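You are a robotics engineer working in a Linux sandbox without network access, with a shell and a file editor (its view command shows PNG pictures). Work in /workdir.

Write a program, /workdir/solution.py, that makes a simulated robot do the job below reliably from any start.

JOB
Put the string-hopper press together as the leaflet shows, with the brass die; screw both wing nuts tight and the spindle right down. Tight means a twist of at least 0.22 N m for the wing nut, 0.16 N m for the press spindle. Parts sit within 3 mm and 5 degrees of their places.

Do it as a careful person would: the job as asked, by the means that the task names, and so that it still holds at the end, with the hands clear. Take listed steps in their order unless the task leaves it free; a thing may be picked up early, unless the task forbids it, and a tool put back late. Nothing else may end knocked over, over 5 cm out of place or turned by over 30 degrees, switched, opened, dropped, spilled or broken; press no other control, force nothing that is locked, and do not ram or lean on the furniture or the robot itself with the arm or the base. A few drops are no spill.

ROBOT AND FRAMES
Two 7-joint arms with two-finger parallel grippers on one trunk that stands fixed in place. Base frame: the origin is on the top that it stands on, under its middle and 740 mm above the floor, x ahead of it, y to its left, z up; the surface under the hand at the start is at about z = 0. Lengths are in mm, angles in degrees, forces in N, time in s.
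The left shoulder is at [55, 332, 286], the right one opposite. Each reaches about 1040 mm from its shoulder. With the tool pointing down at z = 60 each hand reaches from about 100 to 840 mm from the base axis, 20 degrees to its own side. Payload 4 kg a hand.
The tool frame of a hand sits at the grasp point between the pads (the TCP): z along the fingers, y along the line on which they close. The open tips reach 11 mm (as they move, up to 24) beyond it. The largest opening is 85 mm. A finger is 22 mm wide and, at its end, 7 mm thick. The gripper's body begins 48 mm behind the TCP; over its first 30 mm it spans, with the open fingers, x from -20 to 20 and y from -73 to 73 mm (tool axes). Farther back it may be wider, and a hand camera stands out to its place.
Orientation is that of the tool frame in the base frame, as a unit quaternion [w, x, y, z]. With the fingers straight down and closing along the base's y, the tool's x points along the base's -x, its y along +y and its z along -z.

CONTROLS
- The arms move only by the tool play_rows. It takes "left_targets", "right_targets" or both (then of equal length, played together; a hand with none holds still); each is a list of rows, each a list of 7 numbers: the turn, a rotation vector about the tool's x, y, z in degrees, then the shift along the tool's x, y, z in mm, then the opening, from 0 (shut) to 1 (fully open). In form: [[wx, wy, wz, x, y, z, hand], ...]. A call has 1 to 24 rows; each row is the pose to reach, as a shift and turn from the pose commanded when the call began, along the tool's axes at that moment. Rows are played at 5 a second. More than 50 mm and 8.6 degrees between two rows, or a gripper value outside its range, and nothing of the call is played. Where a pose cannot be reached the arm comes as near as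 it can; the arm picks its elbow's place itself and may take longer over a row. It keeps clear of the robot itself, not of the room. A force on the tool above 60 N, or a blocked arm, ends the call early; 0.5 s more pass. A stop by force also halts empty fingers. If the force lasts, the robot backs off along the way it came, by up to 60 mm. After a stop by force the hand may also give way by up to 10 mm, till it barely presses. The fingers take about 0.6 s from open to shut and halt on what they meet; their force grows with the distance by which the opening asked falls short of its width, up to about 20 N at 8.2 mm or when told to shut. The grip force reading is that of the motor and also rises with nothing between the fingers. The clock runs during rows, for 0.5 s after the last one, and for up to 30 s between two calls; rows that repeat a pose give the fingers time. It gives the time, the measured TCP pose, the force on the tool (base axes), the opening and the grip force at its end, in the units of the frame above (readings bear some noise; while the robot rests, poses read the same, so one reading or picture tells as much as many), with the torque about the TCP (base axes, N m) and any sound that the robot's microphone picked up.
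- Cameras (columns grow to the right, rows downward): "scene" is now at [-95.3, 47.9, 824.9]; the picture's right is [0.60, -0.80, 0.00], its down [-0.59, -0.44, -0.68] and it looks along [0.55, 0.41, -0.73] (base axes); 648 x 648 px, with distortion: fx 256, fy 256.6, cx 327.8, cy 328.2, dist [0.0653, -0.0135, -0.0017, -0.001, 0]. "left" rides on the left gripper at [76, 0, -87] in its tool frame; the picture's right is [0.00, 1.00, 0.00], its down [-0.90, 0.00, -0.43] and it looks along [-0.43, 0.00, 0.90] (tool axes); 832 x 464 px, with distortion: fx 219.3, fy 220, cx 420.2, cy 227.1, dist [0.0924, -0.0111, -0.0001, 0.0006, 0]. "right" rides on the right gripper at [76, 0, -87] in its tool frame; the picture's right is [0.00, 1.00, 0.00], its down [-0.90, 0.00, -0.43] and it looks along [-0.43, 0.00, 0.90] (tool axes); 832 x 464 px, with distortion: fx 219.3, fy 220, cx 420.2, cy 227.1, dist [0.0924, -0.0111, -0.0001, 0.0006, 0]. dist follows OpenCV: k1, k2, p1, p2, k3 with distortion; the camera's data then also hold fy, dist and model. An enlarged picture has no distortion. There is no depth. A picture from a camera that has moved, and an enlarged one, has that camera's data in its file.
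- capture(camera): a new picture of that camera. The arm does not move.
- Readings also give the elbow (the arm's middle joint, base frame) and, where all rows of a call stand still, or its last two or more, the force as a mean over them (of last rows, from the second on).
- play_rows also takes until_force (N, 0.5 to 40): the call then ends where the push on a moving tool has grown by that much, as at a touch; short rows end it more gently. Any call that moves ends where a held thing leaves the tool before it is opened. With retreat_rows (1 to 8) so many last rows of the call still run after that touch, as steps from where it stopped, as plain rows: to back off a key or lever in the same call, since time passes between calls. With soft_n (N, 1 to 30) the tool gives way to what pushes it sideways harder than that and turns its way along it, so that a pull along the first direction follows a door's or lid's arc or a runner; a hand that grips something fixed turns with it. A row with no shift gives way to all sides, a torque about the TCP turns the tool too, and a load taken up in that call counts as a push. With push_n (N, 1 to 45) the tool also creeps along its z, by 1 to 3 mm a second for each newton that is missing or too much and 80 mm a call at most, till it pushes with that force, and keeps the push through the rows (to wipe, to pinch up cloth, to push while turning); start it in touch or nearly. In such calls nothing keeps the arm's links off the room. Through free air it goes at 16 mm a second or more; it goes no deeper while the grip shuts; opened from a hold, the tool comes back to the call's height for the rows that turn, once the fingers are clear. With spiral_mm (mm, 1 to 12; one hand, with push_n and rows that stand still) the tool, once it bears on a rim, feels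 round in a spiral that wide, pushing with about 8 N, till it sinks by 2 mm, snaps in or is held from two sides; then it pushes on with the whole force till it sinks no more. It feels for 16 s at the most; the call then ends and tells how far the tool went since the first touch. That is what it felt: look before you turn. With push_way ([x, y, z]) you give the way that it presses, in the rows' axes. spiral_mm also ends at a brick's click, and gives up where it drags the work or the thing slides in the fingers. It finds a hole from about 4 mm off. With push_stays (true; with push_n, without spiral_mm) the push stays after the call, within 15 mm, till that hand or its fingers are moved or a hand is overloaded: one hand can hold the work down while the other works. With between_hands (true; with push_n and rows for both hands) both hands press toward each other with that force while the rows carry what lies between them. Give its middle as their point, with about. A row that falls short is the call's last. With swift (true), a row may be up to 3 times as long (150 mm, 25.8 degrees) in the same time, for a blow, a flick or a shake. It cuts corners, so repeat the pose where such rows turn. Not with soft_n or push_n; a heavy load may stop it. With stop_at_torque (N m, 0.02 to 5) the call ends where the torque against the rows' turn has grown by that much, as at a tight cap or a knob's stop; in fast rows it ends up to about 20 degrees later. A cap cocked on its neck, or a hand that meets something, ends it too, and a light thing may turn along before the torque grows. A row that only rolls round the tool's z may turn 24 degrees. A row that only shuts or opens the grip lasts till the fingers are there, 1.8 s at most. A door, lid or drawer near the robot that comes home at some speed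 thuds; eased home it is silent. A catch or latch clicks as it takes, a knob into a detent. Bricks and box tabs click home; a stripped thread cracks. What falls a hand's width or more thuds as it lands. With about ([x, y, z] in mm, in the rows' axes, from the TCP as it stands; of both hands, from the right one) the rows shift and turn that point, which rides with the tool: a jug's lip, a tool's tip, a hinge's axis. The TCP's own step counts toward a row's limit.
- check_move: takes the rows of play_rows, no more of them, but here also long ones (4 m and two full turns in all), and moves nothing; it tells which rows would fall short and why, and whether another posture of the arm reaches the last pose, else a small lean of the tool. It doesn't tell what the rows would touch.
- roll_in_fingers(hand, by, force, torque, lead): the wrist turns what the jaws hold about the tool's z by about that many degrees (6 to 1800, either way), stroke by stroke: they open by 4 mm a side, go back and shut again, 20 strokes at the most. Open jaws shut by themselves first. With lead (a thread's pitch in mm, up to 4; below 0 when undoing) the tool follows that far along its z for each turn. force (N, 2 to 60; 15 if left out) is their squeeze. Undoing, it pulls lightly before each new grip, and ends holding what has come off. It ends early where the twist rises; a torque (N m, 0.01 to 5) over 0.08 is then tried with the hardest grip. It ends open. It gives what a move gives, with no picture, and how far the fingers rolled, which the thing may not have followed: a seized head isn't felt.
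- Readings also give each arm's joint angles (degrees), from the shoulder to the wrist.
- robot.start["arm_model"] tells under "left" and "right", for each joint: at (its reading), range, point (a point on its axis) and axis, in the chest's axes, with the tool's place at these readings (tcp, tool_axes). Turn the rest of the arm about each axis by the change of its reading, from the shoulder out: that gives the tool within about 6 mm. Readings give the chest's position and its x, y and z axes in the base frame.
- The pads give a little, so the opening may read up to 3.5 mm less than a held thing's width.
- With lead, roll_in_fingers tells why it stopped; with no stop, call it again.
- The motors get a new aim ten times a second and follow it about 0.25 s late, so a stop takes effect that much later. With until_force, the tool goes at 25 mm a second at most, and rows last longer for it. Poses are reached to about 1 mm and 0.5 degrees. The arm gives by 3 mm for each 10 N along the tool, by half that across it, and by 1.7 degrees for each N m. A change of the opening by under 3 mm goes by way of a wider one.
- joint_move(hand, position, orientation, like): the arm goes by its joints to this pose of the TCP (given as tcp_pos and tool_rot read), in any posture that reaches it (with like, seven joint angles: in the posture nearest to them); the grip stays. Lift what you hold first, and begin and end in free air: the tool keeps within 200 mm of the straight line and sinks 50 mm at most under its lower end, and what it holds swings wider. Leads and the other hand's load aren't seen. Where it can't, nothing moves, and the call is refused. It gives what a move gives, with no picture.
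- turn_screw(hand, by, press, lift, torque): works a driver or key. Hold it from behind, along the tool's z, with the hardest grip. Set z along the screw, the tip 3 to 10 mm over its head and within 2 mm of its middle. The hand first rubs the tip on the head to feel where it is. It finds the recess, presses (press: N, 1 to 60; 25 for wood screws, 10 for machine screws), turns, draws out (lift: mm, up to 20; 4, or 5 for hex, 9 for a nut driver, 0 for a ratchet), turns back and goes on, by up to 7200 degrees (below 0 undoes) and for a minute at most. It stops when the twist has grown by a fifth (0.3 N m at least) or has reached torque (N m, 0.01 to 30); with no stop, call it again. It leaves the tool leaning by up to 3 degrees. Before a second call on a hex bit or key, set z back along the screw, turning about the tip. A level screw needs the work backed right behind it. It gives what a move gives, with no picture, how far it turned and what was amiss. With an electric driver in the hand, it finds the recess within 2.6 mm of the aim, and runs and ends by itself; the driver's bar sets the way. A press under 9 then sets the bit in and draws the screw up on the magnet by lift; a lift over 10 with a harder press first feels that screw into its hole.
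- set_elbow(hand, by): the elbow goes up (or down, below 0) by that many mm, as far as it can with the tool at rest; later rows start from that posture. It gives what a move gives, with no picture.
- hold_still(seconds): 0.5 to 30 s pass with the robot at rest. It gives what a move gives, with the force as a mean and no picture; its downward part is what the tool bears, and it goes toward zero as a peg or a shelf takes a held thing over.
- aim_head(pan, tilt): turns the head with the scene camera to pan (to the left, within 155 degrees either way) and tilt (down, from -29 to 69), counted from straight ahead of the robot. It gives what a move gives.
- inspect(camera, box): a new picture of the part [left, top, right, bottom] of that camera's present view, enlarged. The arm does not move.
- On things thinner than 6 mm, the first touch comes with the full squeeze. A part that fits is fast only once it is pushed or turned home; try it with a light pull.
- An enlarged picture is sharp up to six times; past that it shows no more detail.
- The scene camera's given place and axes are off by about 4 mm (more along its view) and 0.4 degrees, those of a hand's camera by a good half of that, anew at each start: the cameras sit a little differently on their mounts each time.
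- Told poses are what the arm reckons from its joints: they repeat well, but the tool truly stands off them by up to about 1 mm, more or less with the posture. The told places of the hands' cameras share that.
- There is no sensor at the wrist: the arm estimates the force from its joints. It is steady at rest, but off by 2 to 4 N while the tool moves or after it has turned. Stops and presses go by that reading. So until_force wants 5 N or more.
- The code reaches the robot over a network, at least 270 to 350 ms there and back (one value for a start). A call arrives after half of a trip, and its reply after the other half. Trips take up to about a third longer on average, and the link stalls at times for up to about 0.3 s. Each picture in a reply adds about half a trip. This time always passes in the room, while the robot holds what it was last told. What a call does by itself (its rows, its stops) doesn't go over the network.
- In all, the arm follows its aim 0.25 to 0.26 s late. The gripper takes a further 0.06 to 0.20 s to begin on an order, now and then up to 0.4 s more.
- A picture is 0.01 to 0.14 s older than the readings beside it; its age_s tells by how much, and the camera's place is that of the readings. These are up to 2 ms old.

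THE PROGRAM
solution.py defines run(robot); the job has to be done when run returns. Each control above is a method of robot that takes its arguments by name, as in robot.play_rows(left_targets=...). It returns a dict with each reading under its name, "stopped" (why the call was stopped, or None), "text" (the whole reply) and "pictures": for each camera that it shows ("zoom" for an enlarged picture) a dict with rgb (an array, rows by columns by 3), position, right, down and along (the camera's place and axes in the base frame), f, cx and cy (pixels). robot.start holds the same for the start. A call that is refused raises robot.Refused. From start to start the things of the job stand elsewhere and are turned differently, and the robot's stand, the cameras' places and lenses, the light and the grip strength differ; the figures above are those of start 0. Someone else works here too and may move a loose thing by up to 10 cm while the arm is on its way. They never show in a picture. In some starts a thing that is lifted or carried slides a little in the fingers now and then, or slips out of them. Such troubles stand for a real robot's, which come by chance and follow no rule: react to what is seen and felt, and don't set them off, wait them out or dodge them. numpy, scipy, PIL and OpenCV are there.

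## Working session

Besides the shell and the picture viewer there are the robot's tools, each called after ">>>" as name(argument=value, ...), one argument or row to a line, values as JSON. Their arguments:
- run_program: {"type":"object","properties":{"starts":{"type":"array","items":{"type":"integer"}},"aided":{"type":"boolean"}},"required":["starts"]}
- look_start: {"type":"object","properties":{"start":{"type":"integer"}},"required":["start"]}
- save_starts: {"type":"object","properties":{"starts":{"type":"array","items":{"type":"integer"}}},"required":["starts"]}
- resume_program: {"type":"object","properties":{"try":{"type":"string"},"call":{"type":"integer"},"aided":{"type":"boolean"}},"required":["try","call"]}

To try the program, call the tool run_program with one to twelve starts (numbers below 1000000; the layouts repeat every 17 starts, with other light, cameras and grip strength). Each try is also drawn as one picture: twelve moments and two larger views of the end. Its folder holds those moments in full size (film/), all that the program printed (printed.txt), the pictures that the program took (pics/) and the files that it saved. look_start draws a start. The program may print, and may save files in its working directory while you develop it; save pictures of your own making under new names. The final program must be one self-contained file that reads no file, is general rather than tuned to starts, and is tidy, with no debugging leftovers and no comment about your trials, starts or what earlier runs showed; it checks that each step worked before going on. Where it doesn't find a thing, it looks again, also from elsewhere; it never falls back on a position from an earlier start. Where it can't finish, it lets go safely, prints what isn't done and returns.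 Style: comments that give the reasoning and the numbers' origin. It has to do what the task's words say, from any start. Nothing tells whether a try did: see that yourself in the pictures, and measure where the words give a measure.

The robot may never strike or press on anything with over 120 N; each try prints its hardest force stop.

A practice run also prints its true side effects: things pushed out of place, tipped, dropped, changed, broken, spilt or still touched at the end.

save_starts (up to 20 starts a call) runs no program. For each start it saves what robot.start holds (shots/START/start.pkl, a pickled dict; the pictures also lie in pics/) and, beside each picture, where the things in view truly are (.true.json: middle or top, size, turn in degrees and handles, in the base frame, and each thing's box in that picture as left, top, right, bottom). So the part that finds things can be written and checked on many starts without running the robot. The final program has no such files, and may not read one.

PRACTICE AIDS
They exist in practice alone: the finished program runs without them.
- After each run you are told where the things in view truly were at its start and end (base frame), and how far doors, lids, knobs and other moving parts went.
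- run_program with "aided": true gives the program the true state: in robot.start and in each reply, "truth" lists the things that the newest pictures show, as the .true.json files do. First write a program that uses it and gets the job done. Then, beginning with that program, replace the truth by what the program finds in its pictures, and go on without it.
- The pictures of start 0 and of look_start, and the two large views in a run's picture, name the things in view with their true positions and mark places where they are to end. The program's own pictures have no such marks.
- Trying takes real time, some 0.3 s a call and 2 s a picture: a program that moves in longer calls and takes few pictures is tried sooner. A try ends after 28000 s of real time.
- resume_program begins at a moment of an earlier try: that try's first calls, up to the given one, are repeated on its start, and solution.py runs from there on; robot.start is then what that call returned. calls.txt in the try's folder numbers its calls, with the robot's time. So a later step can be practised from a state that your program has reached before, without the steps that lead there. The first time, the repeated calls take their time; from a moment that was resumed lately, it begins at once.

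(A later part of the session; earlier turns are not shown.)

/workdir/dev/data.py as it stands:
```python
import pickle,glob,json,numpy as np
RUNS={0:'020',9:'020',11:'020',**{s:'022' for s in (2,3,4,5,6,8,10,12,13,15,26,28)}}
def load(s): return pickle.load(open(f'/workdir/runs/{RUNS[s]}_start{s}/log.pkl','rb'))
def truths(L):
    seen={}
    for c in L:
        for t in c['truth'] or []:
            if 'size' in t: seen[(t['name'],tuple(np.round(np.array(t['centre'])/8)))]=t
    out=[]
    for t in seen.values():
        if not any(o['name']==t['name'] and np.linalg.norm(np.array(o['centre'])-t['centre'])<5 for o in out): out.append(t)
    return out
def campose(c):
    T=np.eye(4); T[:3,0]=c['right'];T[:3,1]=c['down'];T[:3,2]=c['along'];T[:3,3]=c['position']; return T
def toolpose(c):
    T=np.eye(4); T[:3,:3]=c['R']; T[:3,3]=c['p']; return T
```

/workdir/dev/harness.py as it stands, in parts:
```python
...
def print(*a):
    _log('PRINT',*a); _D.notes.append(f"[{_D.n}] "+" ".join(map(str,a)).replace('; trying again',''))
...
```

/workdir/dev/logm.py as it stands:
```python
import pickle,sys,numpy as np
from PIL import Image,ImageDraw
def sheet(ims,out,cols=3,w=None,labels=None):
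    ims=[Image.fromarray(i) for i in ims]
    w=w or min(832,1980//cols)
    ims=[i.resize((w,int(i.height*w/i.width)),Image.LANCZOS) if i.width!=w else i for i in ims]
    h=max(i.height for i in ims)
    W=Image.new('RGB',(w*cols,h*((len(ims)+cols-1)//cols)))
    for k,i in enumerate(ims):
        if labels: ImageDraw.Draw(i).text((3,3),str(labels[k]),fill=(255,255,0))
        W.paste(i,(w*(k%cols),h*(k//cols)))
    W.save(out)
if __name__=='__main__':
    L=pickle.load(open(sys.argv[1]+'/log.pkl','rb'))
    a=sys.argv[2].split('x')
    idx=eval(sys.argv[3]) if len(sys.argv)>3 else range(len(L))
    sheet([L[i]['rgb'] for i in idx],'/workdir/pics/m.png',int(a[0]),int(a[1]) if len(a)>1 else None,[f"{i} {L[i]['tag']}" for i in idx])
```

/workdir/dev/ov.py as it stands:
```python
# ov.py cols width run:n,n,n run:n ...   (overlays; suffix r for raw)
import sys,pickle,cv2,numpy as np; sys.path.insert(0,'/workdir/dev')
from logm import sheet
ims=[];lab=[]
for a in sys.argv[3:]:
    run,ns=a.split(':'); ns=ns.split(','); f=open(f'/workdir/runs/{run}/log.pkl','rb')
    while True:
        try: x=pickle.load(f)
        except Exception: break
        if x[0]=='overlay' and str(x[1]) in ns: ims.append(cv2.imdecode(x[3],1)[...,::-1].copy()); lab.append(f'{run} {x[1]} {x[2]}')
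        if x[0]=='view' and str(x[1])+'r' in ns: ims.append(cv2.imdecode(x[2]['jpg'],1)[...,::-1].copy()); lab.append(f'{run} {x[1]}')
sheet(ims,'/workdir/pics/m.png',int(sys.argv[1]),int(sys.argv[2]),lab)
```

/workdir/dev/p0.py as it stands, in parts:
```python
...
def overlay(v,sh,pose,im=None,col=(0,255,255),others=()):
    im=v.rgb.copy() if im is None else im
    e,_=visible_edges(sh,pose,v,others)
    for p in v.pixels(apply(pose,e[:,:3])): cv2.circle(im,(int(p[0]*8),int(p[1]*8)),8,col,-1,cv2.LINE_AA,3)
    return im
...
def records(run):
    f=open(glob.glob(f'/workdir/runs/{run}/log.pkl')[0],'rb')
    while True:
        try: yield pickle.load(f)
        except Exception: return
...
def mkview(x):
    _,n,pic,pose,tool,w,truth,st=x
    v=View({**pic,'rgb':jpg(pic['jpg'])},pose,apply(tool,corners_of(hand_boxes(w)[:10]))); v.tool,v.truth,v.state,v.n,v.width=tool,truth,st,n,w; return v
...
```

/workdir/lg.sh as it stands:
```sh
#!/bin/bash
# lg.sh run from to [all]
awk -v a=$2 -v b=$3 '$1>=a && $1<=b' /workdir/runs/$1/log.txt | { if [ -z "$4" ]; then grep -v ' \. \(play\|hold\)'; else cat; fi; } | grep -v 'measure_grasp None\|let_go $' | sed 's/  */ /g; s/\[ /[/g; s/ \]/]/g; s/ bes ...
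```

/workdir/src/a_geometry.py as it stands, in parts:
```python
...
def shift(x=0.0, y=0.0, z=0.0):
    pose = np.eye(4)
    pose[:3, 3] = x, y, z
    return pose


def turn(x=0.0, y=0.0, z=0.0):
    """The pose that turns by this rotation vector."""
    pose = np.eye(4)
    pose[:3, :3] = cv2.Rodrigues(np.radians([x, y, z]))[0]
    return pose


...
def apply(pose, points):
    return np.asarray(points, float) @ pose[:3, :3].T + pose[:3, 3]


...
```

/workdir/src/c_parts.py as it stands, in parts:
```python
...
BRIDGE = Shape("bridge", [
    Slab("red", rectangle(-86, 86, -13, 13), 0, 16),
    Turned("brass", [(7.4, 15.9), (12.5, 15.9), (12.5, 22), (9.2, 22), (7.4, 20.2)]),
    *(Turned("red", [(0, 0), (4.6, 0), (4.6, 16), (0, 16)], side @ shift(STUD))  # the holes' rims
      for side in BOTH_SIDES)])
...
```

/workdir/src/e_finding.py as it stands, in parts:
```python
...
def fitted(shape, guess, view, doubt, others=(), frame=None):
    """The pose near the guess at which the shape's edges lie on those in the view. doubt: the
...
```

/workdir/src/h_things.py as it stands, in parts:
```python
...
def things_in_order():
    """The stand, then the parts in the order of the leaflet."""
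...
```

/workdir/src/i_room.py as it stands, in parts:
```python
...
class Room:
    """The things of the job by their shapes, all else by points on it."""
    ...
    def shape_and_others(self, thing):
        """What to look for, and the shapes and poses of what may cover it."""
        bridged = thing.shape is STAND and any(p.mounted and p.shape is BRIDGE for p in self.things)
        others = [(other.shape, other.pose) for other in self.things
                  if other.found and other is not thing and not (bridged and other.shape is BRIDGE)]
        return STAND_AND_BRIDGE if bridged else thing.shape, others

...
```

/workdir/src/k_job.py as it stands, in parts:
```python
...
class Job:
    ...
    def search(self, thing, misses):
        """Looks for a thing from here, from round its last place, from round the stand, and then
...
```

View /workdir/pics/m.png

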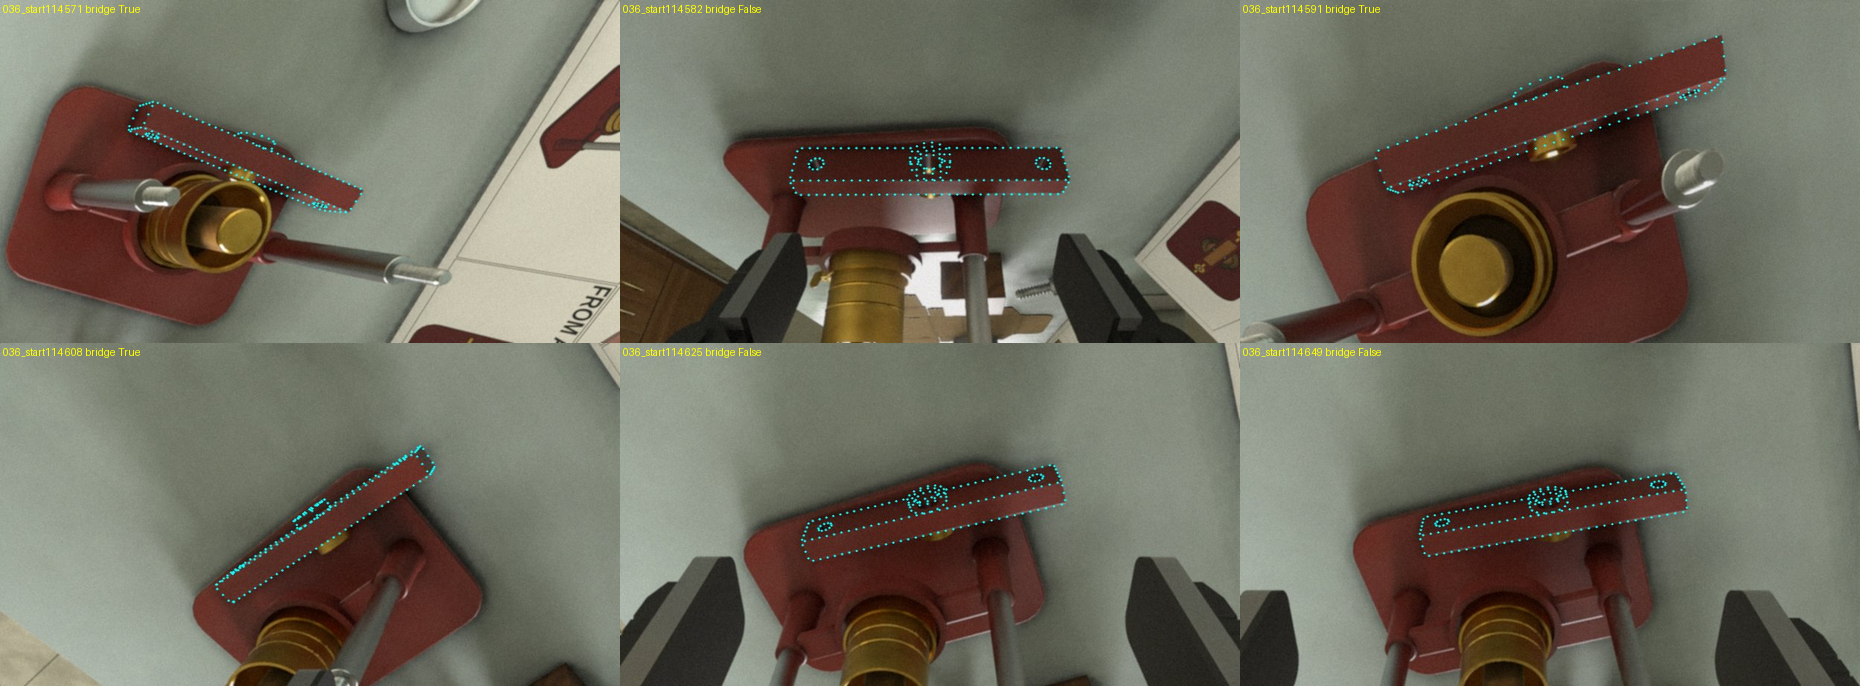

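```bash
cd /workdir; cat dev/p0.py; cat dev/r1.py; cat dev/harness.py | head -150
```

```text
import os; os.environ['OPENBLAS_NUM_THREADS']='1'
import sys,time,glob; sys.path.insert(0,'/workdir/dev')
from data import *
from logm import sheet
for f in sorted(glob.glob('/workdir/src/*.py')): exec(compile(open(f).read(),f,'exec'))
np.set_printoptions(precision=1,suppress=True,linewidth=200)
SH={'press stand':STAND,'brass die':DIE,'press barrel':BARREL,'wooden piston':PISTON,'press bridge':BRIDGE,'wing nut':NUT,'press spindle':SPINDLE}
def tpose(t):
    sh=SH[t['name']]
    if sh is SPINDLE: return shift(*t['centre'])@turn(z=t['yaw'])@turn(x=t['tilt'])@shift(z=-45)
    return shift(*t['centre'][:2])@turn(z=t['yaw'])
def overlay(v,sh,pose,im=None,col=(0,255,255),others=()):
    im=v.rgb.copy() if im is None else im
    e,_=visible_edges(sh,pose,v,others)
    for p in v.pixels(apply(pose,e[:,:3])): cv2.circle(im,(int(p[0]*8),int(p[1]*8)),8,col,-1,cv2.LINE_AA,3)
    return im
class Fake:
    start=pickle.load(open('/workdir/shots/0/start.pkl','rb')); n=0
    def check_move(self,**k): self.n+=1; return {'text':''}
def cloud(s):
    f=f'/tmp/cloud{s}.pkl'
    if not os.path.exists(f):
        L=load(s); MT=pickle.load(open('/workdir/dev/mounts.pkl','rb')); M0=inverse(toolpose(L[1]))@campose(L[1]); P=[]
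        for k in range(4):
            vs=[View(c,campose(c)@inverse(M0)@MT[s],apply(toolpose(c),corners_of(hand_boxes(c['width'])[:9]))) for c in L if c['stop']==k and c['tag'].startswith('wide')]
            P.append(edge_points(vs[0],vs[1:]))
        pickle.dump((np.vstack(P),truths(L),L[0]['side']),open(f,'wb'))
    return pickle.load(open(f,'rb'))
def world(s):
    P,TT,side=cloud(s); rb=Fake(); TH=things_in_order(); arms={k:Arm(rb,k) for k in ('left','right')}; arm=arms[side]
    room=Room(TH,[a.shoulder for a in arms.values()]); TT=list(TT)
    for t in TH:
        k=next(i for i,x in enumerate(TT) if SH.get(x['name']) is t.shape); room.place(t,tpose(TT.pop(k)))
    room.cloud=P; room.sift_cloud(); arm.pose=arm.over(place_of(TH[0].pose),360)
    other=[a for a in arms.values() if a is not arm][0]; other.parked=True
    return rb,TH,arm,room,Planner([arm,other],room)
def lean(p): return round(angle_between(p[:3,2],-Z))
def plot(room,TH,k=1.3,n=950):
    st=place_of(TH[0].pose); im=np.full((n,n,3),255,np.uint8); px=lambda p:(int(n/2+k*(p[0]-st[0])),int(n/2-k*(p[1]-st[1])))
    for t in TH:
        if t.pose is not None:
            for p in apply(t.pose,t.shape.points): cv2.circle(im,px(p),0,(0,0,0),-1)
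    for p in room.columns: cv2.circle(im,px(p),1,(0,0,0),-1)
    for p in room.clutter[np.argsort(room.clutter[:,2])]:
        cv2.circle(im,px(p),2,cv2.applyColorMap(np.uint8([[255*(min(p[2],270)/270)**.5]]),cv2.COLORMAP_JET)[0,0,::-1].tolist(),-1)
    return im
def records(run):
    f=open(glob.glob(f'/workdir/runs/{run}/log.pkl')[0],'rb')
    while True:
        try: yield pickle.load(f)
        except Exception: return
def jpg(b): return np.ascontiguousarray(cv2.imdecode(b,1)[...,::-1])
def mkview(x):
    _,n,pic,pose,tool,w,truth,st=x
    v=View({**pic,'rgb':jpg(pic['jpg'])},pose,apply(tool,corners_of(hand_boxes(w)[:10]))); v.tool,v.truth,v.state,v.n,v.width=tool,truth,st,n,w; return v
def getview(run,n): return next(mkview(x) for x in records(run) if x[0]=='view' and x[1]==n)
def restored(run,n):
    "room and things at the last checkpoint up to call n, with the things as at the last view up to n"
    R=[x for x in records(run) if x[1]<=n and x[0] in('state','view')]
    d=[x for x in R if x[0]=='state'][-1][2]; last=R[-1][-1]
    rb=Fake(); TH=things_in_order()
    for t,x in zip(TH,last['things']): vars(t).update(x)
    def mk(cls,x,**k): o=cls.__new__(cls); vars(o).update(x,**k); return o
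    arms=[mk(Arm,x,robot=rb) for x in d['arms']]; room=mk(Room,d['room'],things=TH)
    for a in arms: a.aim=a.pose; a.flattest=85 if a is arms[0] and room.is_low_round(a.shoulder) else 60
    room.columns=Room(TH,room.shoulders).columns
    return rb,TH,arms,room,Planner(arms,room)
def why(pl,part):
    room=pl.room; st=pl.stations(part,pl.obstacles(part)); obs=np.vstack([room.obstacles(part),room.columns])
    print('spots',[[place_of(s)[:2] for s in room.free_spots(part,a.shoulder)] for a in pl.arms])
    for arm in pl.arms:
        for gi,g in enumerate(part.grasps):
            rc=pl.rough_costs(part,arm,g,st[0],len(st[0]))
            if np.isfinite(rc).any():
                cr=[crampedness(p@g.pose,g.width,obs) if np.isfinite(c) else np.nan for p,c in zip(st[0],rc)]
                mid=np.vstack(st[1:-1]); rm=pl.rough_costs(part,arm,g,mid,len(mid)); up=mid[:,2,2]>.99
                print(arm.side,gi,g.width,g.cost,'lean',lean(g.pose),rc[:4],cr[:4],'set up',rm[up].min().round(1),'set other',rm[~up].min().round(1))
# replay of all logged recognise calls: r1.py GLOB [name] ; prints those that changed or are wrong
exec(open('/workdir/dev/p0.py').read())
import re,types
TN={v.name:k for k,v in SH.items()}
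TH=things_in_order()
def replay(d,only=None,calls=None):
    L=open(d+'/log.txt').read().split('\n'); holds={int(l.split()[0]) for l in L if ' . hold' in l}
    want={}
    for l in L:
        m=re.match(r' *(\d+) +[\d.]+ +recognise -> (.*?) (True|False)',l)
        if m and (not only or m[2] in only) and (not calls or int(m[1]) in calls): want[int(m[1])]=(m[2],m[3]=='True')
    for x in records(d.split('/')[-1]):
        if x[0]!='view' or x[1] not in want: continue
        name,was=want[x[1]]; v=mkview(x)
        for t,s in zip(TH,v.state['things']): vars(t).update(s)
        j=Job.__new__(Job); j.things,j.stand=TH,TH[0]; j.room=Room(TH,[[55,332,286],[55,-332,286]])
        class A:
            settle=staticmethod(lambda:None)
        j.arm=A(); j.cameras={j.arm:types.SimpleNamespace(close_up=lambda *a:v)}
        ray=v.pose[:3,2] if abs(v.lens[0,2]-v.rgb.shape[1]/2)<2 else v.rays(np.array(v.rgb.shape[1::-1])/2.)
        c=[t for t in TH if t.name==name and not t.mounted]
        look=x[1]-1 in holds
        if look: thing=min([t for t in c if t.pose is not None],key=lambda t:angle_between(place_of(t.pose)-v.eye,ray))
        else: thing=next(t for t in c if not t.found)
        h=apply(thing.rests[0],coloured_middle(thing.shape))[2]; point=v.eye+ray*(h-v.eye[2])/ray[2]
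        r=j.look_at(thing) if look else j.recognise(thing,point)
        err=None; v.tilt=0
        if r:
            ts=[t for t in v.truth if t['name']==TN[name]]; m=apply(thing.pose,thing.shape.middle)
            if ts: t=min(ts,key=lambda t:length(m-t['centre'])); err=m-t['centre']; v.tilt=t['tilt']
        yield x[1],name,look,was,r,err,thing,v
if __name__=='__main__':
    n=0
    for d in sorted(glob.glob('/workdir/runs/'+sys.argv[1])):
        for c,name,look,was,r,err,thing,v in replay(d,sys.argv[2].split(',') if len(sys.argv)>2 else None,eval(sys.argv[3]) if len(sys.argv)>3 else None):
            n+=1
            if r!=was or (r and (err is None or length(err)>3 or abs(v.tilt-angle_between(thing.pose[:3,2],Z))>6)): print(d[-11:],c,name,'look' if look else 'scan',was,'->',r,*((err,v.tilt,round(angle_between(thing.pose[:3,2],Z))) if r else ()),flush=True)
    print(n,'calls')


# ======== development harness (not part of the final program) ========
import os, pickle, time, traceback, builtins, resource
np.set_printoptions(precision=1, suppress=True, linewidth=220)
class _D: n=0; t=0; depth=0; pic=0; truth={}; log=None; job=None; notes=[]; last=None; view=None; fits=[]; frames=[]
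def _log(*a):
    builtins.print(f"{_D.n:4d} {_D.t:6.1f} " + "  "*_D.depth + " ".join(map(str,a)), file=_D.log, flush=True)
def print(*a):
    _log('PRINT',*a); _D.notes.append(f"[{_D.n}] "+" ".join(map(str,a)).replace('; trying again',''))
def _ps(p):
    return 'None' if p is None else f"{place_of(p)} h{heading(p[:,0]):.1f} l{angle_between(p[:3,2],Z):.1f}"
class _Robot:
    def __init__(s,r): s.r=r; s.start=r.start; s.Refused=r.Refused
    def __reduce__(s): return (str,('robot',))
    def __getattr__(s,name):
        f=getattr(s.r,name)
        def call(**k):
            _D.n+=1
            r=f(**k); _D.t=r.get('time',_D.t)
            if r.get('truth') is not None: _D.truth=r['truth']
            for c in (r.get('pictures') or {}).values(): _D.last=c
            if name=='check_move' and 'fall short' in r['text']: _log('refused',r['text'][:260].replace('\n',' '))
            if name in('play_rows','hold_still','set_elbow') and _D.job:
                h=_D.job.arm.side; g=lambda x:np.array(r[h+'_'+x])
                extra=[l[:110] for l in r['text'].split('\n') if l and not l.startswith(('left_','right_','time','chest','head')) and 'joints allow' not in l]
                _log('.',name[:4],g('tcp_pos'),'F',g('ft_force'),'T',np.array2string(g('torque'),precision=2),'w',g('width'),'q',g('joint angles').round().astype(int),*extra)
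            return r
        return call
_TN={'stand':'press stand','brass die':'brass die','barrel':'press barrel','piston':'wooden piston','bridge':'press bridge','wing nut':'wing nut','spindle':'press spindle'}
def _vs(shape,pose):
    ts=[t for t in _D.truth if t['name']==_TN.get(shape.name)]
    if not ts: return ''
    m=apply(pose,shape.middle); t=min(ts,key=lambda t:length(m-t['centre']))
    return f"| true {np.array(t['centre'])} y{t['yaw']} t{t['tilt']} err {m-t['centre']}"
def _save(tag,pairs):
    v=_D.view; im=v.rgb.copy()
    for sh,pose in pairs:
        e,_=visible_edges(sh,pose,v,[])
        for p in v.pixels(apply(pose,e[:,:3])): cv2.circle(im,(int(p[0]*8),int(p[1]*8)),8,(0,255,255),-1,cv2.LINE_AA,3)
    _keep(('overlay',_D.n,tag,cv2.imencode('.jpg',im[...,::-1],[1,85])[1]))
def _keep(x):
    with open('log.pkl','ab') as f: pickle.dump(x,f)
_view_of=HandCamera.view_of
def _vo(s,picture):
    _D.view=v=_view_of(s,picture); _D.fits=[]
    _keep(('view',_D.n,{**{k:x for k,x in picture.items() if k!='rgb'},'jpg':cv2.imencode('.jpg',picture['rgb'][...,::-1],[1,97,cv2.IMWRITE_JPEG_SAMPLING_FACTOR,cv2.IMWRITE_JPEG_SAMPLING_FACTOR_444])[1]},v.pose,v.pose@inverse(s.mount),s.arm.width,_D.truth,_state(_D.job,False)))
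    return v
HandCamera.view_of=_vo
_fitted=fitted
def fitted(shape,*a,**k):
    f=_fitted(shape,*a,**k); _D.fits.append((shape,f))
    if shape is OPEN_PADS: _log('pads',place_of(f.pose),turn_of(f.pose),round(f.match,2))
    return f
def _wrap(cls,name,before=None,after=None):
    if not hasattr(cls,name): return
    f=getattr(cls,name)
    def g(s,*a,**k):
        if before: _log(name,before(s,*a,**k))
        _D.depth+=1; r=None
        try:
            r=f(s,*a,**k); return r
        finally:
            _D.depth-=1
            if after:
                try: _log(name,'->',after(s,r,*a,**k))
                except Exception as e: _log(name,'-> ?',repr(e))
    setattr(cls,name,g)
def _best(shape,tag):
    fs=sorted([f for s,f in _D.fits if s.name==shape.name],key=lambda f:-f.proof)
    _save(tag,[(shape,f.pose) for f in fs[:1]])
    return (f"{_ps(fs[0].pose)} m{fs[0].match:.2f} s{fs[0].seen:.2f} p{fs[0].proof:.0f} n{len(fs)} "+_vs(shape,fs[0].pose)) if fs else 'no fits'
_nm=lambda s,t=None,*a,**k:getattr(t,'name',getattr(t,'side',''))
for _n in ('search','insert','put','screw_down','start_thread','recover','let_go','change_to','finish'): _wrap(Job,_n,_nm)
_wrap(Job,'pick',lambda s,t,g,p:f"{t.name} w{g.width} {_ps(p)}")
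_wrap(Job,'recognise',None,lambda s,r,t,*a,**k:f"{t.name} {r} "+(_ps(t.pose)+' best ' if r else '')+_best(t.shape,f'{t.name} {r}'))
_wrap(Job,'measure_stand',None,lambda s,r,*a,**k:_best(STAND,'stand'))
_wrap(Job,'measure_grasp',lambda s,*a,**k:setattr(_D,'g',s.grasp.pose),lambda s,r,*a,**k:f"moved {place_of(_D.g@inverse(s.grasp.pose))} {turn_of(_D.g@inverse(s.grasp.pose))} "+_best(s.held.shape,'held'))
_wrap(Job,'stroke',None,lambda s,r,*a,**k:f'{a[2]:.0f} {a[3:]} {r[0]:.0f} {r[1]} total {a[0].turned:.0f}')
_wrap(Job,'twist_on_opening',None,lambda s,r,*a,**k:r)
_wrap(Planner,'next_move',None,lambda s,r,*a,**k:f"{r.arm.side} w{r.grasp.width} c{r.grasp.cost} {_ps(r.start)} => {_ps(r.goal)} {r.to_press}")
def _state(j,full=True):
    if j is None: return None
    d=dict(things=[{k:v for k,v in vars(t).items() if k in('pose','found','mounted','seat','turned')} for t in j.things],held=j.things.index(j.held) if j.held else None,grasp=tuple(j.grasp) if j.grasp else None)
    if full: d.update(picked_at=j.picked_at,room={k:v for k,v in vars(j.room).items() if k!='things'},arm=j.arms.index(j.arm),
        arms=[{k:v for k,v in vars(a).items() if k!='robot'} for a in j.arms],cams=[{k:v for k,v in vars(j.cameras[a]).items() if k not in('robot','arm')} for a in j.arms])
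    return d
def _restore(j,robot,things,d):
    j.robot,j.things,j.stand=robot,things,things[0]
    for t,x in zip(things,d['things']): vars(t).update(x)
    def mk(cls,x,**k): o=cls.__new__(cls); vars(o).update(x,**k); return o
    j.arms=[mk(Arm,x,robot=robot) for x in d['arms']]; j.arm=j.arms[d['arm']]
    j.cameras={a:mk(HandCamera,x,robot=robot,arm=a) for a,x in zip(j.arms,d['cams'])}
    j.room=mk(Room,d['room'],things=things); j.planner=Planner(j.arms,j.room)
    j.picked_at=d.get('picked_at'); j.held=None if d['held'] is None else things[d['held']]; j.grasp=Grasp(*d['grasp']) if d['grasp'] else None
def _check(s,t,*a,**k):
    _keep(('state',_D.n,_state(s))); return f'{t.name} checkpoint {_D.n}'
for _n in ('mount','put','screw_down'): _wrap(Job,_n,_check)
_travel=Arm.travel; _D.tested=set()
def _tr(s,poses,mm):
    j=_D.job
    if DROP and j and j.held and id(j.held) not in _D.tested:
        _D.tested.add(id(j.held))
        if _D.rng.uniform()<DROP:
            steps=stepped(s.aim,poses,mm,8); k=int(_D.rng.integers(2,len(steps)-1)) if len(steps)>4 else 1
            s.move(steps[:max(k-3,1)],mm=mm); some=steps[max(k-3,1):k+2]; rows=as_rows(s.aim,some,0)
            for r in rows[-3:]: r[6]=min(1,(j.grasp.width+16)/85)
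            s.note(s.robot.play_rows(**{s.side+'_targets':rows})); s.aim=s.pose; s.settle(); s.grip(0)
            raise Trouble('TESTDROP')
    return _travel(s,poses,mm)
Arm.travel=_tr
_init=Job.__init__; _run=run
def run(robot):
    _D.log=open('log.txt','w'); t0=time.process_time(); _D.rng=np.random.default_rng(int(robot.start['pictures']['scene']['f']*1000) if 'scene' in (robot.start.get('pictures') or {}) else 1)
    def init(s,r,things):
        if RESUME:
            with open(f'/workdir/runs/{RESUME[0]}/log.pkl','rb') as f:
                while True:
                    x=pickle.load(f)
                    if x[0]=='state' and x[1]==RESUME[1]: break
            _restore(s,r,things,x[2]); _D.n=RESUME[1]; s.survey=lambda:None
            m=s.mount; s.mount=lambda p:None if p.mounted else m(p)
        else: _init(s,r,things)
        _D.job=s
        if UNTIL:
            m2=s.mount; s.mount=lambda p:None if things.index(p)>UNTIL else m2(p)
    Job.__init__=init
    try: _run(_Robot(robot))
    except Exception: _log(traceback.format_exc()); _D.notes.append(traceback.format_exc()[-500:])
    builtins.print(' | '.join(_D.notes)[-900:],f'cpu {time.process_time()-t0:.0f} mem {resource.getrusage(0).ru_maxrss//1024}')
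```

```bash
cd /workdir; cat > /tmp/b1.py <<'E'
exec(open('/workdir/dev/p0.py').read())
run='036_start114'
true=shift(469,512,28)@turn(z=129+180)@turn(x=90)@shift(z=-11)
TH=things_in_order()
ims=[]
for x in records(run):
    if x[0]!='view' or x[1] not in (463,475,487,499,510,522,534,546,559,571,582,591,608,625,637,649): continue
    v=mkview(x)
    for t,s in zip(TH,v.state['things']): vars(t).update(s)
    room=Room(TH,[[55,332,286],[55,-332,286]]); sh,oth=room.shape_and_others(TH[4])
    f=fitted(BRIDGE,true,v,[1,1,.7,.7,.7,1.5],oth)
    print(x[1],round(f.match,2),round(f.seen,2),round(f.proof),apply(f.pose,BRIDGE.middle))
    im=overlay(v,BRIDGE,f.pose,others=oth); ims.append(im)
sheet(ims,4,480)
E
python3 /tmp/b1.py; sed -n 1,20p dev/logm.py
```

```text
463 0.64 1.0 281 [469.  512.2  27.4]
475 0.66 1.0 251 [469.  512.   28.2]
487 0.57 0.95 203 [469.3 511.9  27.8]
499 0.57 1.0 208 [469.2 512.2  27.9]
510 0.59 1.0 221 [469.3 511.7  27.9]
522 0.7 1.0 252 [469.6 512.6  27.9]
534 0.7 0.43 138 [469.1 512.2  27.9]
546 0.51 1.0 172 [468.4 511.7  27.8]
559 0.54 1.0 191 [469.5 512.1  27.9]
571 0.62 0.89 241 [469.4 512.8  27.8]
582 0.46 1.0 138 [469.1 511.9  27.6]
591 0.65 1.0 292 [469.3 512.   27.5]
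608 0.67 1.0 268 [469.3 511.7  27.6]
625 0.63 1.0 252 [469.1 512.   27.9]
637 0.54 1.0 191 [469.4 512.2  27.7]
649 0.62 1.0 243 [469.2 511.9  27.7]
import pickle,sys,numpy as np
from PIL import Image,ImageDraw
def sheet(ims,out,cols=3,w=None,labels=None):
    ims=[Image.fromarray(i) for i in ims]
    w=w or min(832,1980//cols)
    ims=[i.resize((w,int(i.height*w/i.width)),Image.LANCZOS) if i.width!=w else i for i in ims]
    h=max(i.height for i in ims)
    W=Image.new('RGB',(w*cols,h*((len(ims)+cols-1)//cols)))
    for k,i in enumerate(ims):
        if labels: ImageDraw.Draw(i).text((3,3),str(labels[k]),fill=(255,255,0))
        W.paste(i,(w*(k%cols),h*(k//cols)))
    W.save(out)
if __name__=='__main__':
    L=pickle.load(open(sys.argv[1]+'/log.pkl','rb'))
    a=sys.argv[2].split('x')
    idx=eval(sys.argv[3]) if len(sys.argv)>3 else range(len(L))
    sheet([L[i]['rgb'] for i in idx],'/workdir/pics/m.png',int(a[0]),int(a[1]) if len(a)>1 else None,[f"{i} {L[i]['tag']}" for i in idx])Traceback (most recent call last):
    format = EXTENSION[ext]
             ~~~~~~~~~^^^^^
KeyError: ''

The above exception was the direct cause of the following exception:

Traceback (most recent call last):
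  File "/tmp/b1.py", line 14, in <module>
    sheet(ims,4,480)
    ~~~~~^^^^^^^^^^^
  File "/workdir/dev/logm.py", line 12, in sheet
    W.save(out)
    ~~~~~~^^^^^
ValueError: unknown file extension: 
```

```bash
cd /workdir; cat > dev/c1.py <<'E'
# all places where a part was seen fallen, relative to the stand
import re,glob,sys,numpy as np
name=sys.argv[1]
for d in sorted(glob.glob('/workdir/runs/*/log.txt')):
    st=None; seen={}
    for l in open(d):
        m=re.search(r'(recognise -> stand|measure_stand).*true \[ *([-\d.]+) +([-\d.]+) +([-\d.]+) *\] y([-\d.]+)',l)
        if m: st=[float(x) for x in m.groups()[1:]]
        m=re.search(r'^ *(\d+).*recognise -> '+name+r' (True|False).*true \[ *([-\d.]+) +([-\d.]+) +([-\d.]+) *\] y([-\d.]+) t(\d+)',l)
        if m and st:
            x,y,z,yaw,t=[float(x) for x in m.groups()[2:]]
            a=np.radians(st[3]); dx,dy=x-st[0],y-st[1]
            rel=(round(dx*np.cos(a)+dy*np.sin(a)),round(-dx*np.sin(a)+dy*np.cos(a)),z,(yaw-st[3])%180,t)
            if np.hypot(dx,dy)<150 and z<150: seen.setdefault(rel,[]).append((int(m[1]),m[2][0]))
    for k,v in seen.items(): print(d.split('/')[3],k,len(v),sum(x[1]=='T' for x in v),v[0][0],v[-1][0])
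E
python3 dev/c1.py bridge; cat src/i_room.py; du -sh runs; df -h /workdir | tail -1
```

```text
026_start3 (-62, 129, 11.0, 16.0, 0.0) 2 1 19 20
028_start11 (-75, -121, 11.0, 162.0, 0.0) 6 3 19 198
028_start13 (-50, 136, 11.0, 2.0, 0.0) 3 3 19 153
028_start3 (-62, 129, 11.0, 16.0, 0.0) 4 3 20 131
031_start37 (-62, 129, 11.0, 16.0, 0.0) 3 3 18 200
031_start47 (-50, 136, 11.0, 2.0, 0.0) 3 3 18 138
031_start62 (-75, -121, 11.0, 162.0, 0.0) 4 3 18 134
032_start53 (40, 45, 26.0, 164.0, 0.0) 17 15 303 362
032_start59 (7, 60, 26.0, 4.0, 0.0) 15 15 305 361
032_start72 (-28, 143, 11.0, 148.0, 0.0) 17 3 289 374
032_start72 (-4, 100, 20.0, 160.0, 12.0) 8 7 387 435
033_start51 (-45, -125, 11.0, 162.0, 0.0) 5 5 203 227
033_start53 (37, 42, 26.0, 163.0, 0.0) 5 3 382 397
033_start53 (38, 45, 26.0, 168.0, 0.0) 32 3 407 476
033_start59 (6, 61, 26.0, 3.0, 0.0) 11 5 270 306
033_start59 (7, 60, 26.0, 3.0, 0.0) 3 3 316 325
033_start72 (4, 115, 21.0, 113.0, 7.0) 3 3 289 298
036_start114 (132, -25, 13.0, 83.0, 90.0) 4 3 421 435
036_start114 (45, 50, 28.0, 176.0, 90.0) 195 27 452 1117
036_start18 (-34, -136, 19.0, 125.0, 6.0) 3 3 196 205
036_start18 (-30, -134, 19.0, 127.0, 6.0) 5 5 215 244
036_start200 (-50, 136, 11.0, 2.0, 0.0) 3 3 20 175
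036_start207 (-62, 129, 11.0, 16.0, 0.0) 3 3 22 158
# ---------------------------------------------------------------------------------------------
# The room: what is in the way.
# ---------------------------------------------------------------------------------------------


def edge_points(view, others):
    """Where the view's edges are in space, from their shift in views taken a little aside."""
    grey, *other_greys = (each.tones().mean(2) for each in (view, *others))
    slopes = (np.int16(125 * cv2.Sobel(grey, -1, *order)) for order in ((1, 0), (0, 1)))
    edges = cv2.Canny(*slopes, 800 * FAINT_EDGE, 1400 * FAINT_EDGE, L2gradient=True)
    pixels = np.float32(np.argwhere(edges & view.usable)[:, ::-1])
    pixels = pixels[view.rays(pixels)[:, 2] < -0.45]  # flatter rays pass beyond the table
    rays = view.rays(pixels) / -view.rays(pixels)[:, 2:]
    patch = np.float32([*itertools.product((-2, 0, 2), repeat=2),
                        *itertools.product((-1, 1), repeat=2)])

    def pattern(image, middles):
        values = sampled(image, np.float32(middles) + patch[:, None])
        return values - values.mean(0)

    mine = pattern(grey, pixels)
    nearness = np.linspace(1 / 3000, 1 / 140, 100)  # under a pixel from one depth to the next
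    misfit, in_sight = np.zeros((2, len(nearness), len(pixels)), np.float32)
    for other, other_grey in zip(others, other_greys):
        for k, near in enumerate(nearness):
            there = other.pixels(view.eye + rays / near)
            theirs, shown = pattern(other_grey, there), sampled(other.usable, there) == 255
            difference = np.sum((mine - theirs) ** 2, 0) / np.sum(mine ** 2 + theirs ** 2, 0)
            misfit[k] += np.where(shown, difference, 0.1) / len(others)
            in_sight[k] += shown
    best, each = misfit[1:-1].argmin(0) + 1, np.arange(len(pixels))
    before, least, after = (misfit[best + step, each] for step in (-1, 0, 1))
    rival = np.where(np.abs(np.arange(len(nearness))[:, None] - best) > 3, misfit, 9).min(0)
    sure = (in_sight[best, each] == len(others)) & (least < 0.1) & (rival > 2 * least + 0.02)
    best = best + 0.5 * (before - after) / np.maximum(before + after - 2 * least, 1e-6)
    return (view.eye + rays / np.interp(best, range(len(nearness)), nearness)[:, None])[sure]


def in_crowd(points, crowd, count, mm):
    """Whether each point has so many of the crowd that near; false matches come alone."""
    return KDTree(crowd).query(points, count)[0][:, -1] < mm


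def lift_needed(pose, boxes, obstacles, margin=0.0, may_pass_under=False):
    """By how much boxes at this pose would have to rise to be clear above the table and the
    obstacles: rows of x, y, z, a margin of their own, and how far they reach down."""
    corners = np.vstack(apply(pose, corners_of(boxes)))
    low, high = corners.min(0), corners.max(0) + [0, 0, np.inf]
    beyond = np.maximum(low - obstacles[:, :3], obstacles[:, :3] - high).max(1)
    near = obstacles[beyond < obstacles[:, 3] + margin]
    points = apply(inverse(pose), near[:, :3])
    enter, leave = crossings(points, boxes, pose[2, :3], near[:, 3] + margin)
    met = (enter < leave) & ((leave > -near[:, 4:]) | (not may_pass_under))
    return np.max(-enter[met], initial=max(0.0, margin - 1.5 - low[2]))


def as_obstacles(points, margin, depth=0.0):
    return np.column_stack([points, *np.broadcast_arrays(margin, depth, points[:, 0])[:2]])


def hand_room(width):
    """The hand's boxes, with some air round all but the pads."""
    boxes = hand_boxes(width)
    boxes[2:] += [[-2.5], [2.5]]
    return boxes


class Room:
    """The things of the job by their shapes, all else by points on it."""

    def __init__(self, things, shoulders):
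        self.things, self.shoulders = things, np.array(shoulders)
        self.cloud = np.zeros((0, 3))  # all points that were seen
        self.clutter = np.zeros((0, 3))  # those that stand for things to keep clear of
        self.table = None  # the borders of a piece of the plane that surely is table
        # The arms stand on columns, which no hand gets over.
        rings = np.vstack(self.shoulders[:, None] + along_circle(52, 200, 8)[:, :3])
        self.columns = as_obstacles(rings, 0, 500)

    def screens(self, eye, point, radius):
        """Whether what the eye sees toward a thing at the point is really much nearer, as are the
        leaflet's small drawings of the parts. False matches put up to 30 points in the way."""
        ray = point - eye
        share = (self.cloud - eye) @ ray / (ray @ ray)
        aside = length(self.cloud - eye - share[:, None] * ray)
        return np.sum((aside < 0.7 * radius * share) & (share < 0.7)) > 50

    def sift_cloud(self):
        """Picks the points to keep clear of. Where things stand round about, there is table."""
        points = self.cloud[self.cloud[:, 2] > 12]  # lower ones may be print or shadows
        points = points[length(points[:, None, :2] - self.shoulders[:, :2]).min(1) > 75]
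        points = points[in_crowd(points, points, 6, 10)]
        points = points[in_crowd(points, points, 16, 40) | (points[:, 2] < 70)]  # high means big
        points = points[np.argsort(-points[:, 2])]  # of each patch of 5 mm, the highest is kept
        self.clutter = points[np.unique(points[:, :2] // 5, axis=0, return_index=True)[1]]
        near = self.clutter[length(self.clutter - place_of(self.things[0].pose)) < 500]
        on_table = [self.columns[:, :3], near[in_crowd(near, near, 20, 20)]]
        for thing in self.things:
            if thing.found:
                self.place(thing, thing.pose)
                on_table.append(apply(thing.pose, thing.shape.points))
        self.table = ConvexHull(np.vstack(on_table)[:, :2]).equations

    def is_low_round(self, shoulder):
        """Whether nothing near the shoulder stands as high as a level upper arm's underside."""
        tall = self.clutter[self.clutter[:, 2] > 210]
        return np.sum(length(tall - shoulder) < 250) < 10

    def place(self, thing, pose):
        """Notes where a thing is. Its shape takes the place of the points on it and of strays."""
        thing.pose, thing.found = pose, True
        gaps = thing.shape.distance(apply(inverse(pose), self.clutter))
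        stray = (gaps <= 60) & ~in_crowd(self.clutter, self.clutter[gaps > 14], 10, 20)
        self.clutter = self.clutter[(gaps > 14) & ~stray]
        for part in self.things:
            if part.mounted:
                part.pose = self.things[0].pose @ part.seat

    def shape_and_others(self, thing):
        """What to look for, and the shapes and poses of what may cover it."""
        bridged = thing.shape is STAND and any(p.mounted and p.shape is BRIDGE for p in self.things)
        others = [(other.shape, other.pose) for other in self.things
                  if other.found and other is not thing and not (bridged and other.shape is BRIDGE)]
        return STAND_AND_BRIDGE if bridged else thing.shape, others

    def obstacles(self, but):
        # High points are on sheets that show few of them, and are given a wider berth.
        rows = [as_obstacles(self.clutter, 3 + self.clutter[:, 2] / 15, self.clutter[:, 2])]
        for thing in self.things:
            if thing.pose is not None and thing is not but:
                margin = 0.3 if thing.mounted or thing.shape is STAND else 2.0
                rows.append(as_obstacles(apply(thing.pose, thing.shape.points), margin))
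        return np.vstack(rows)

    def free_spots(self, thing, shoulder):
        """A few places on the table that are roomy and handy for that shoulder's arm."""
        line = np.arange(-360, 361, 20)
        spots = np.stack(np.meshgrid(line, line), -1).reshape(-1, 2) + self.things[0].pose[:2, 3]
        spots = spots[np.abs(length(spots - shoulder[:2]) - 450) < 160]  # for an upright tool
        inside = -(spots @ self.table[:, :2].T + self.table[:, 2]).max(1)
        taken = KDTree(np.vstack([self.obstacles(thing), self.columns])[:, :2])
        free = np.minimum(taken.query(spots)[0], 2 * inside) - min(thing.shape.radius, 45)
        worth = np.minimum(free, 60) - length(spots - thing.pose[:2, 3]) / 10
        best_first = [shift(*spots[i]) for i in np.argsort(-worth) if free[i] > 5]
        poses = np.reshape(best_first, (-1, 4, 4))
        return poses[list(itertools.islice(distinct(thing.shape, poses, 90), 4))]


6.6G	runs
/dev/vda        252G  8.3G   73G  11% /
```

```bash
cd /workdir; ./lg.sh 033_start53 370 500 | cut -c1-170 | grep -v "change_to\|checkpoint" | awk '!/False/ || /err \[-?[0-9]\.[0-9]* -?[0-9]\./' | head -50; python3 dev/ov.py 4 480 033_start53:382,394,397,407 033_start59:270,272,316 032_start53:303
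```

```text
 371 535.1 put bridge
 372 535.1 next_move -> left w26 c0.0 [497.9 357. 25.6] h46.5 l179.6 => [406.2 489.1 194.1] h96.6 l179.7 True
 372 535.1 insert bridge
 377 544.5 PRINT bridge: TESTDROP; trying again
 377 544.5 recover 
 380 548.7 search bridge
 385 550.1 recognise -> bridge True [452.6 458. 13.9] h-99.4 l0.4 m0.70 s0.92 p375 n36 | true [453. 457. 26.] y80.0 t0 err [-0.4 0.9 -1.1]
 387 550.1 next_move -> left w25 c5 [454.5 457.5 58.2] h-9.4 l165.4 => [408.7 489.1 212.3] h6.8 l165.0 True
 387 550.1 pick bridge w25 [454.5 457.5 58.2] h-9.4 l165.4
 392 568.3 . set_ [479.3 453.1 154.4] F [0.5 0.2 0.1] T [0.07 -0.03 0.01] w 14.0 q [-24 38 -20 87 17 72 9]
 394 569.6 recognise -> bridge True [452.4 457.4 13.6] h-99.5 l0.2 m0.70 s1.00 p389 n26 | true [453. 457. 26.] y80.0 t0 err [-0.7 0.4 -1.4]
 397 575.3 recognise -> bridge True [452.3 457.4 14.1] h-99.5 l0.1 m0.71 s1.00 p386 n26 | true [453. 457. 26.] y80.0 t0 err [-0.7 0.5 -0.9]
 399 581.4 put bridge
 400 581.4 next_move -> left w25 c5 [455.4 457.3 58.7] h-9.5 l165.0 => [409.6 489.5 212.6] h6.9 l164.9 True
 400 581.4 insert bridge
 402 584.5 PRINT bridge: stopped in row 5 (left hand): the held thing left the tool; the commanded pose is now the measured one; trying again
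 402 584.5 recover 
 405 588.6 search bridge
 466 681.6 recognise -> bridge True [455. 456.4 12.6] h-94.8 l0.3 m0.78 s1.00 p469 n31 | true [456. 457. 26.] y85.0 t0 err [-1. -0.6 -2.4]
 468 681.6 next_move -> left w25 c5 [457.2 456.4 56.9] h-4.9 l165.0 => [408.7 489.1 212.3] h6.8 l165.0 True
 468 681.6 pick bridge w25 [457.2 456.4 56.9] h-4.9 l165.0
 473 692.6 recognise -> bridge True [455. 457.6 13.6] h-95.0 l0.1 m0.71 s1.00 p395 n26 | true [456. 457. 26.] y85.0 t0 err [-0.9 0.6 -1.2]
 476 697.9 recognise -> bridge True [455. 457.4 14.] h-94.9 l0.1 m0.71 s1.00 p388 n26 | true [456. 457. 26.] y85.0 t0 err [-1. 0.4 -0.9]
 478 704.6 put bridge
 479 704.6 next_move -> left w25 c5 [457.2 457.2 58.1] h-4.8 l164.8 => [408.7 489. 212.1] h7.0 l164.9 True
 479 704.6 insert bridge
 484 712.0 measure_grasp -> moved [-0. -0.1 0.2] [0.8 0.1 -0.1] [406.3 488.9 217.2] h-83.1 l0.7 m0.83 s0.90 p430 n2 | true [407. 489. 229.] y97.0 t0 err [-0.9 -0.1 -0.8]
 485 712.0 measure_stand -> [406.7 488.9 -1.] h96.9 l0.1 m0.54 s0.80 p600 n2 | true [407. 489. 97.] y-83.0 t0 err [-0.3 -0.2 -1.]
 490 723.1 search bridge
 492 724.4 recognise -> bridge True [406.4 488.7 168.] h-83.1 l0.7 m0.77 s0.96 p419 n26 | true [407. 488. 180.] y97.0 t0 err [-0.7 0.6 -1.]
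 496 724.4 pick wing nut w19 [244.5 435.9 28.3] h-22.9 l165.1
```

View /workdir/pics/m.png

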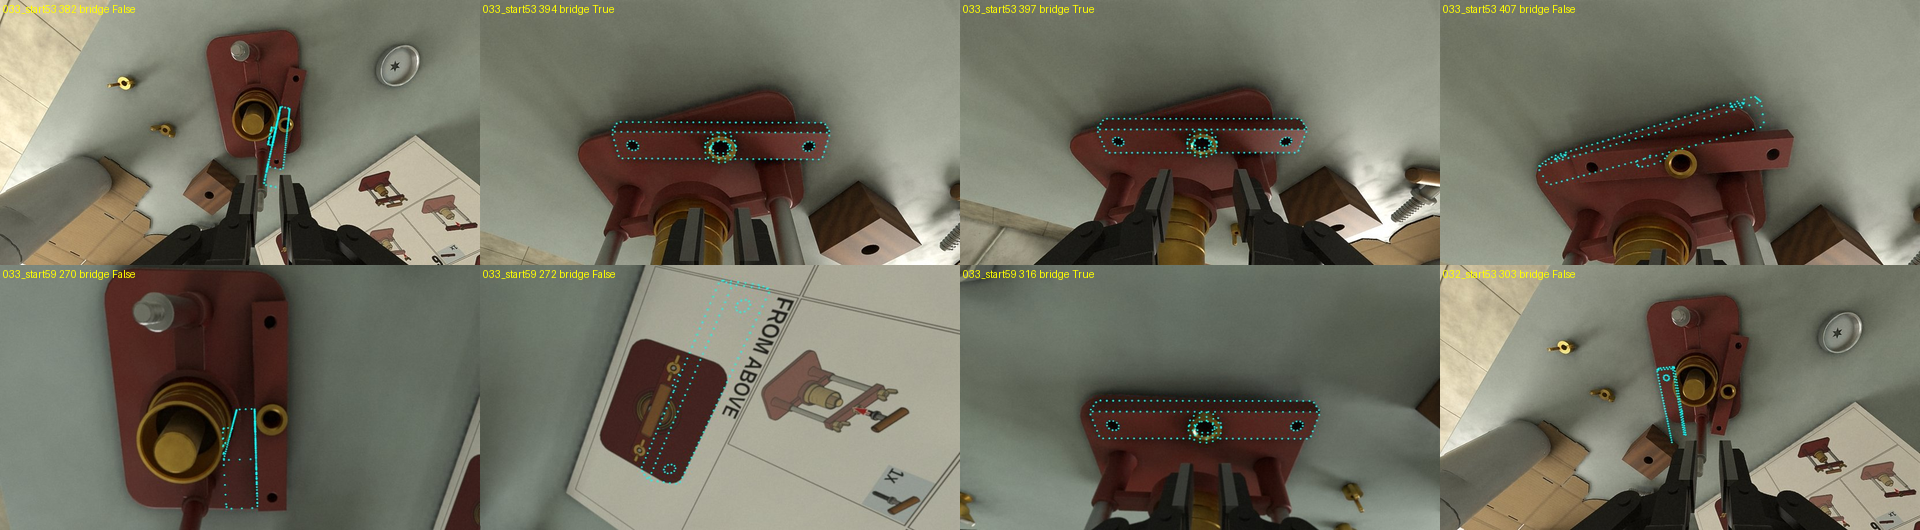

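```bash
cd /workdir; cp -r src dev/src_036; cat src/b_solids.py | sed -n 105,190p; grep -n "def " src/a_geometry.py; cat dev/ed.py
```

```text
        return np.vstack([face + self.z0 * Z, face + self.z1 * Z] + [border + z for z in levels])


def moved(solid, pose):
    other = copy(solid)
    other.pose = pose @ solid.pose
    return other


def rectangle(x0, x1, y0, y1, radius=0):
    if not radius:
        return [(x0, y0), (x1, y0), (x1, y1), (x0, y1)]
    middles = rectangle(x0 + radius, x1 - radius, y0 + radius, y1 - radius)
    return [(x + radius * np.cos(a), y + radius * np.sin(a)) for k, (x, y) in enumerate(middles)
            for a in np.radians(180 + 90 * k + np.linspace(0, 90, 6))]


class Shape:
    """A rigid thing made of solids. period: the least turn about its z that leaves it as it
    was, 0 if it is round."""

    def __init__(self, name, solids, period=180, step=None):
        self.name, self.solids, self.period = name, solids, period
        self.into = [inverse(solid.pose) for solid in solids]
        self.rim_points = {}
        corners = self.rims(3.0)[:, :3]
        self.box = np.array([[corners.min(0), corners.max(0)]])
        self.middle = self.box.mean((0, 1))
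        self.radius = length(corners - self.middle).max()
        self.step = step or np.clip(self.radius / 14, 1.5, 5.0)  # some hundred points on the edges
        skins = [apply(solid.pose, solid.skin(2 * self.step)) for solid in solids]
        materials = np.concatenate([[s.material] * len(k) for s, k in zip(solids, skins)])
        bare = self.distance(np.vstack(skins)) > -0.5
        self.skin, self.materials = np.vstack(skins)[bare], materials[bare]
        self.points = np.vstack([self.skin, corners])

    def distance(self, points):
        return np.min([solid.distance(apply(into, points))
                       for solid, into in zip(self.solids, self.into)], 0)

    def foot(self, pose):
        """The height of the lowest point in this pose."""
        return apply(pose, self.points)[:, 2].min()

    @staticmethod
    def gathered(solids_and_lines):
        lines = [moved_edges(solid.pose, line) for solid, some in solids_and_lines for line in some]
        return np.vstack(lines + [np.zeros((0, 6))])

    def rims(self, step):
        if step not in self.rim_points:
            self.rim_points[step] = self.gathered((s, s.rims(step)) for s in self.solids)
        return self.rim_points[step]

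    def edges(self, eye):
        """All points, with directions, where a picture taken from the eye may show an edge."""
        flanks = self.gathered((solid, solid.flanks(apply(into, eye), self.step))
                               for solid, into in zip(self.solids, self.into))
        return np.vstack([self.rims(self.step), flanks])

    def hides(self, points, eye, margin=-0.25):
        """Whether the shape, grown by the margin, stands between the eye and each point. Each ray
        goes on in steps as long as its distance from the shape."""
        rays = unit(eye - points)
        nearest = np.sum((self.middle - points) * rays, 1)
        gone = np.maximum(nearest - self.radius - abs(margin), 0.0)
        end = np.minimum(nearest + self.radius + abs(margin), length(eye - points))
        hidden = np.zeros(len(points), bool)
        miss = length(points + nearest[:, None] * rays - self.middle)
        going = np.flatnonzero((miss < self.radius + abs(margin)) & (gone < end))
        while len(going):
            free = self.distance(points[going] + gone[going, None] * rays[going]) - margin
            hidden[going] = free < 0
            gone[going] += np.maximum(free, np.minimum(0.6 + 0.3 * gone[going], 2 * self.step))
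            going = going[(free >= 0) & (gone[going] < end[going])]
        return hidden


def moved_edges(pose, edges):
    return np.hstack([apply(pose, edges[:, :3]), edges[:, 3:] @ pose[:3, :3].T])


31:def shift(x=0.0, y=0.0, z=0.0):
37:def turn(x=0.0, y=0.0, z=0.0):
44:def turn_of(pose):
49:def inverse(pose):
53:def place_of(pose):
57:def apply(pose, points):
61:def length(vectors):
65:def unit(vectors):
69:def heading(vector):
73:def wrapped(angle, period=360.0):
77:def angle_between(a, b):
81:def turned_about(point, rotation, pose):
86:def within(a, b, mm, degrees):
def sub(f,a,b):
    import glob
    f=glob.glob('/workdir/src/'+f+'_*.py')[0] if len(f)==1 else f
    s=open(f).read(); assert s.count(a)==1,(f,a,s.count(a)); open(f,'w').write(s.replace(a,b))
def span(f,a,b,new):
    import glob
    f=glob.glob('/workdir/src/'+f+'_*.py')[0] if len(f)==1 else f
    s=open(f).read(); assert s.count(a)==1,(f,a,s.count(a)); i=s.index(a); j=s.index(b,i+1) if b else len(s)
    open(f,'w').write(s[:i]+new+s[j:])
```

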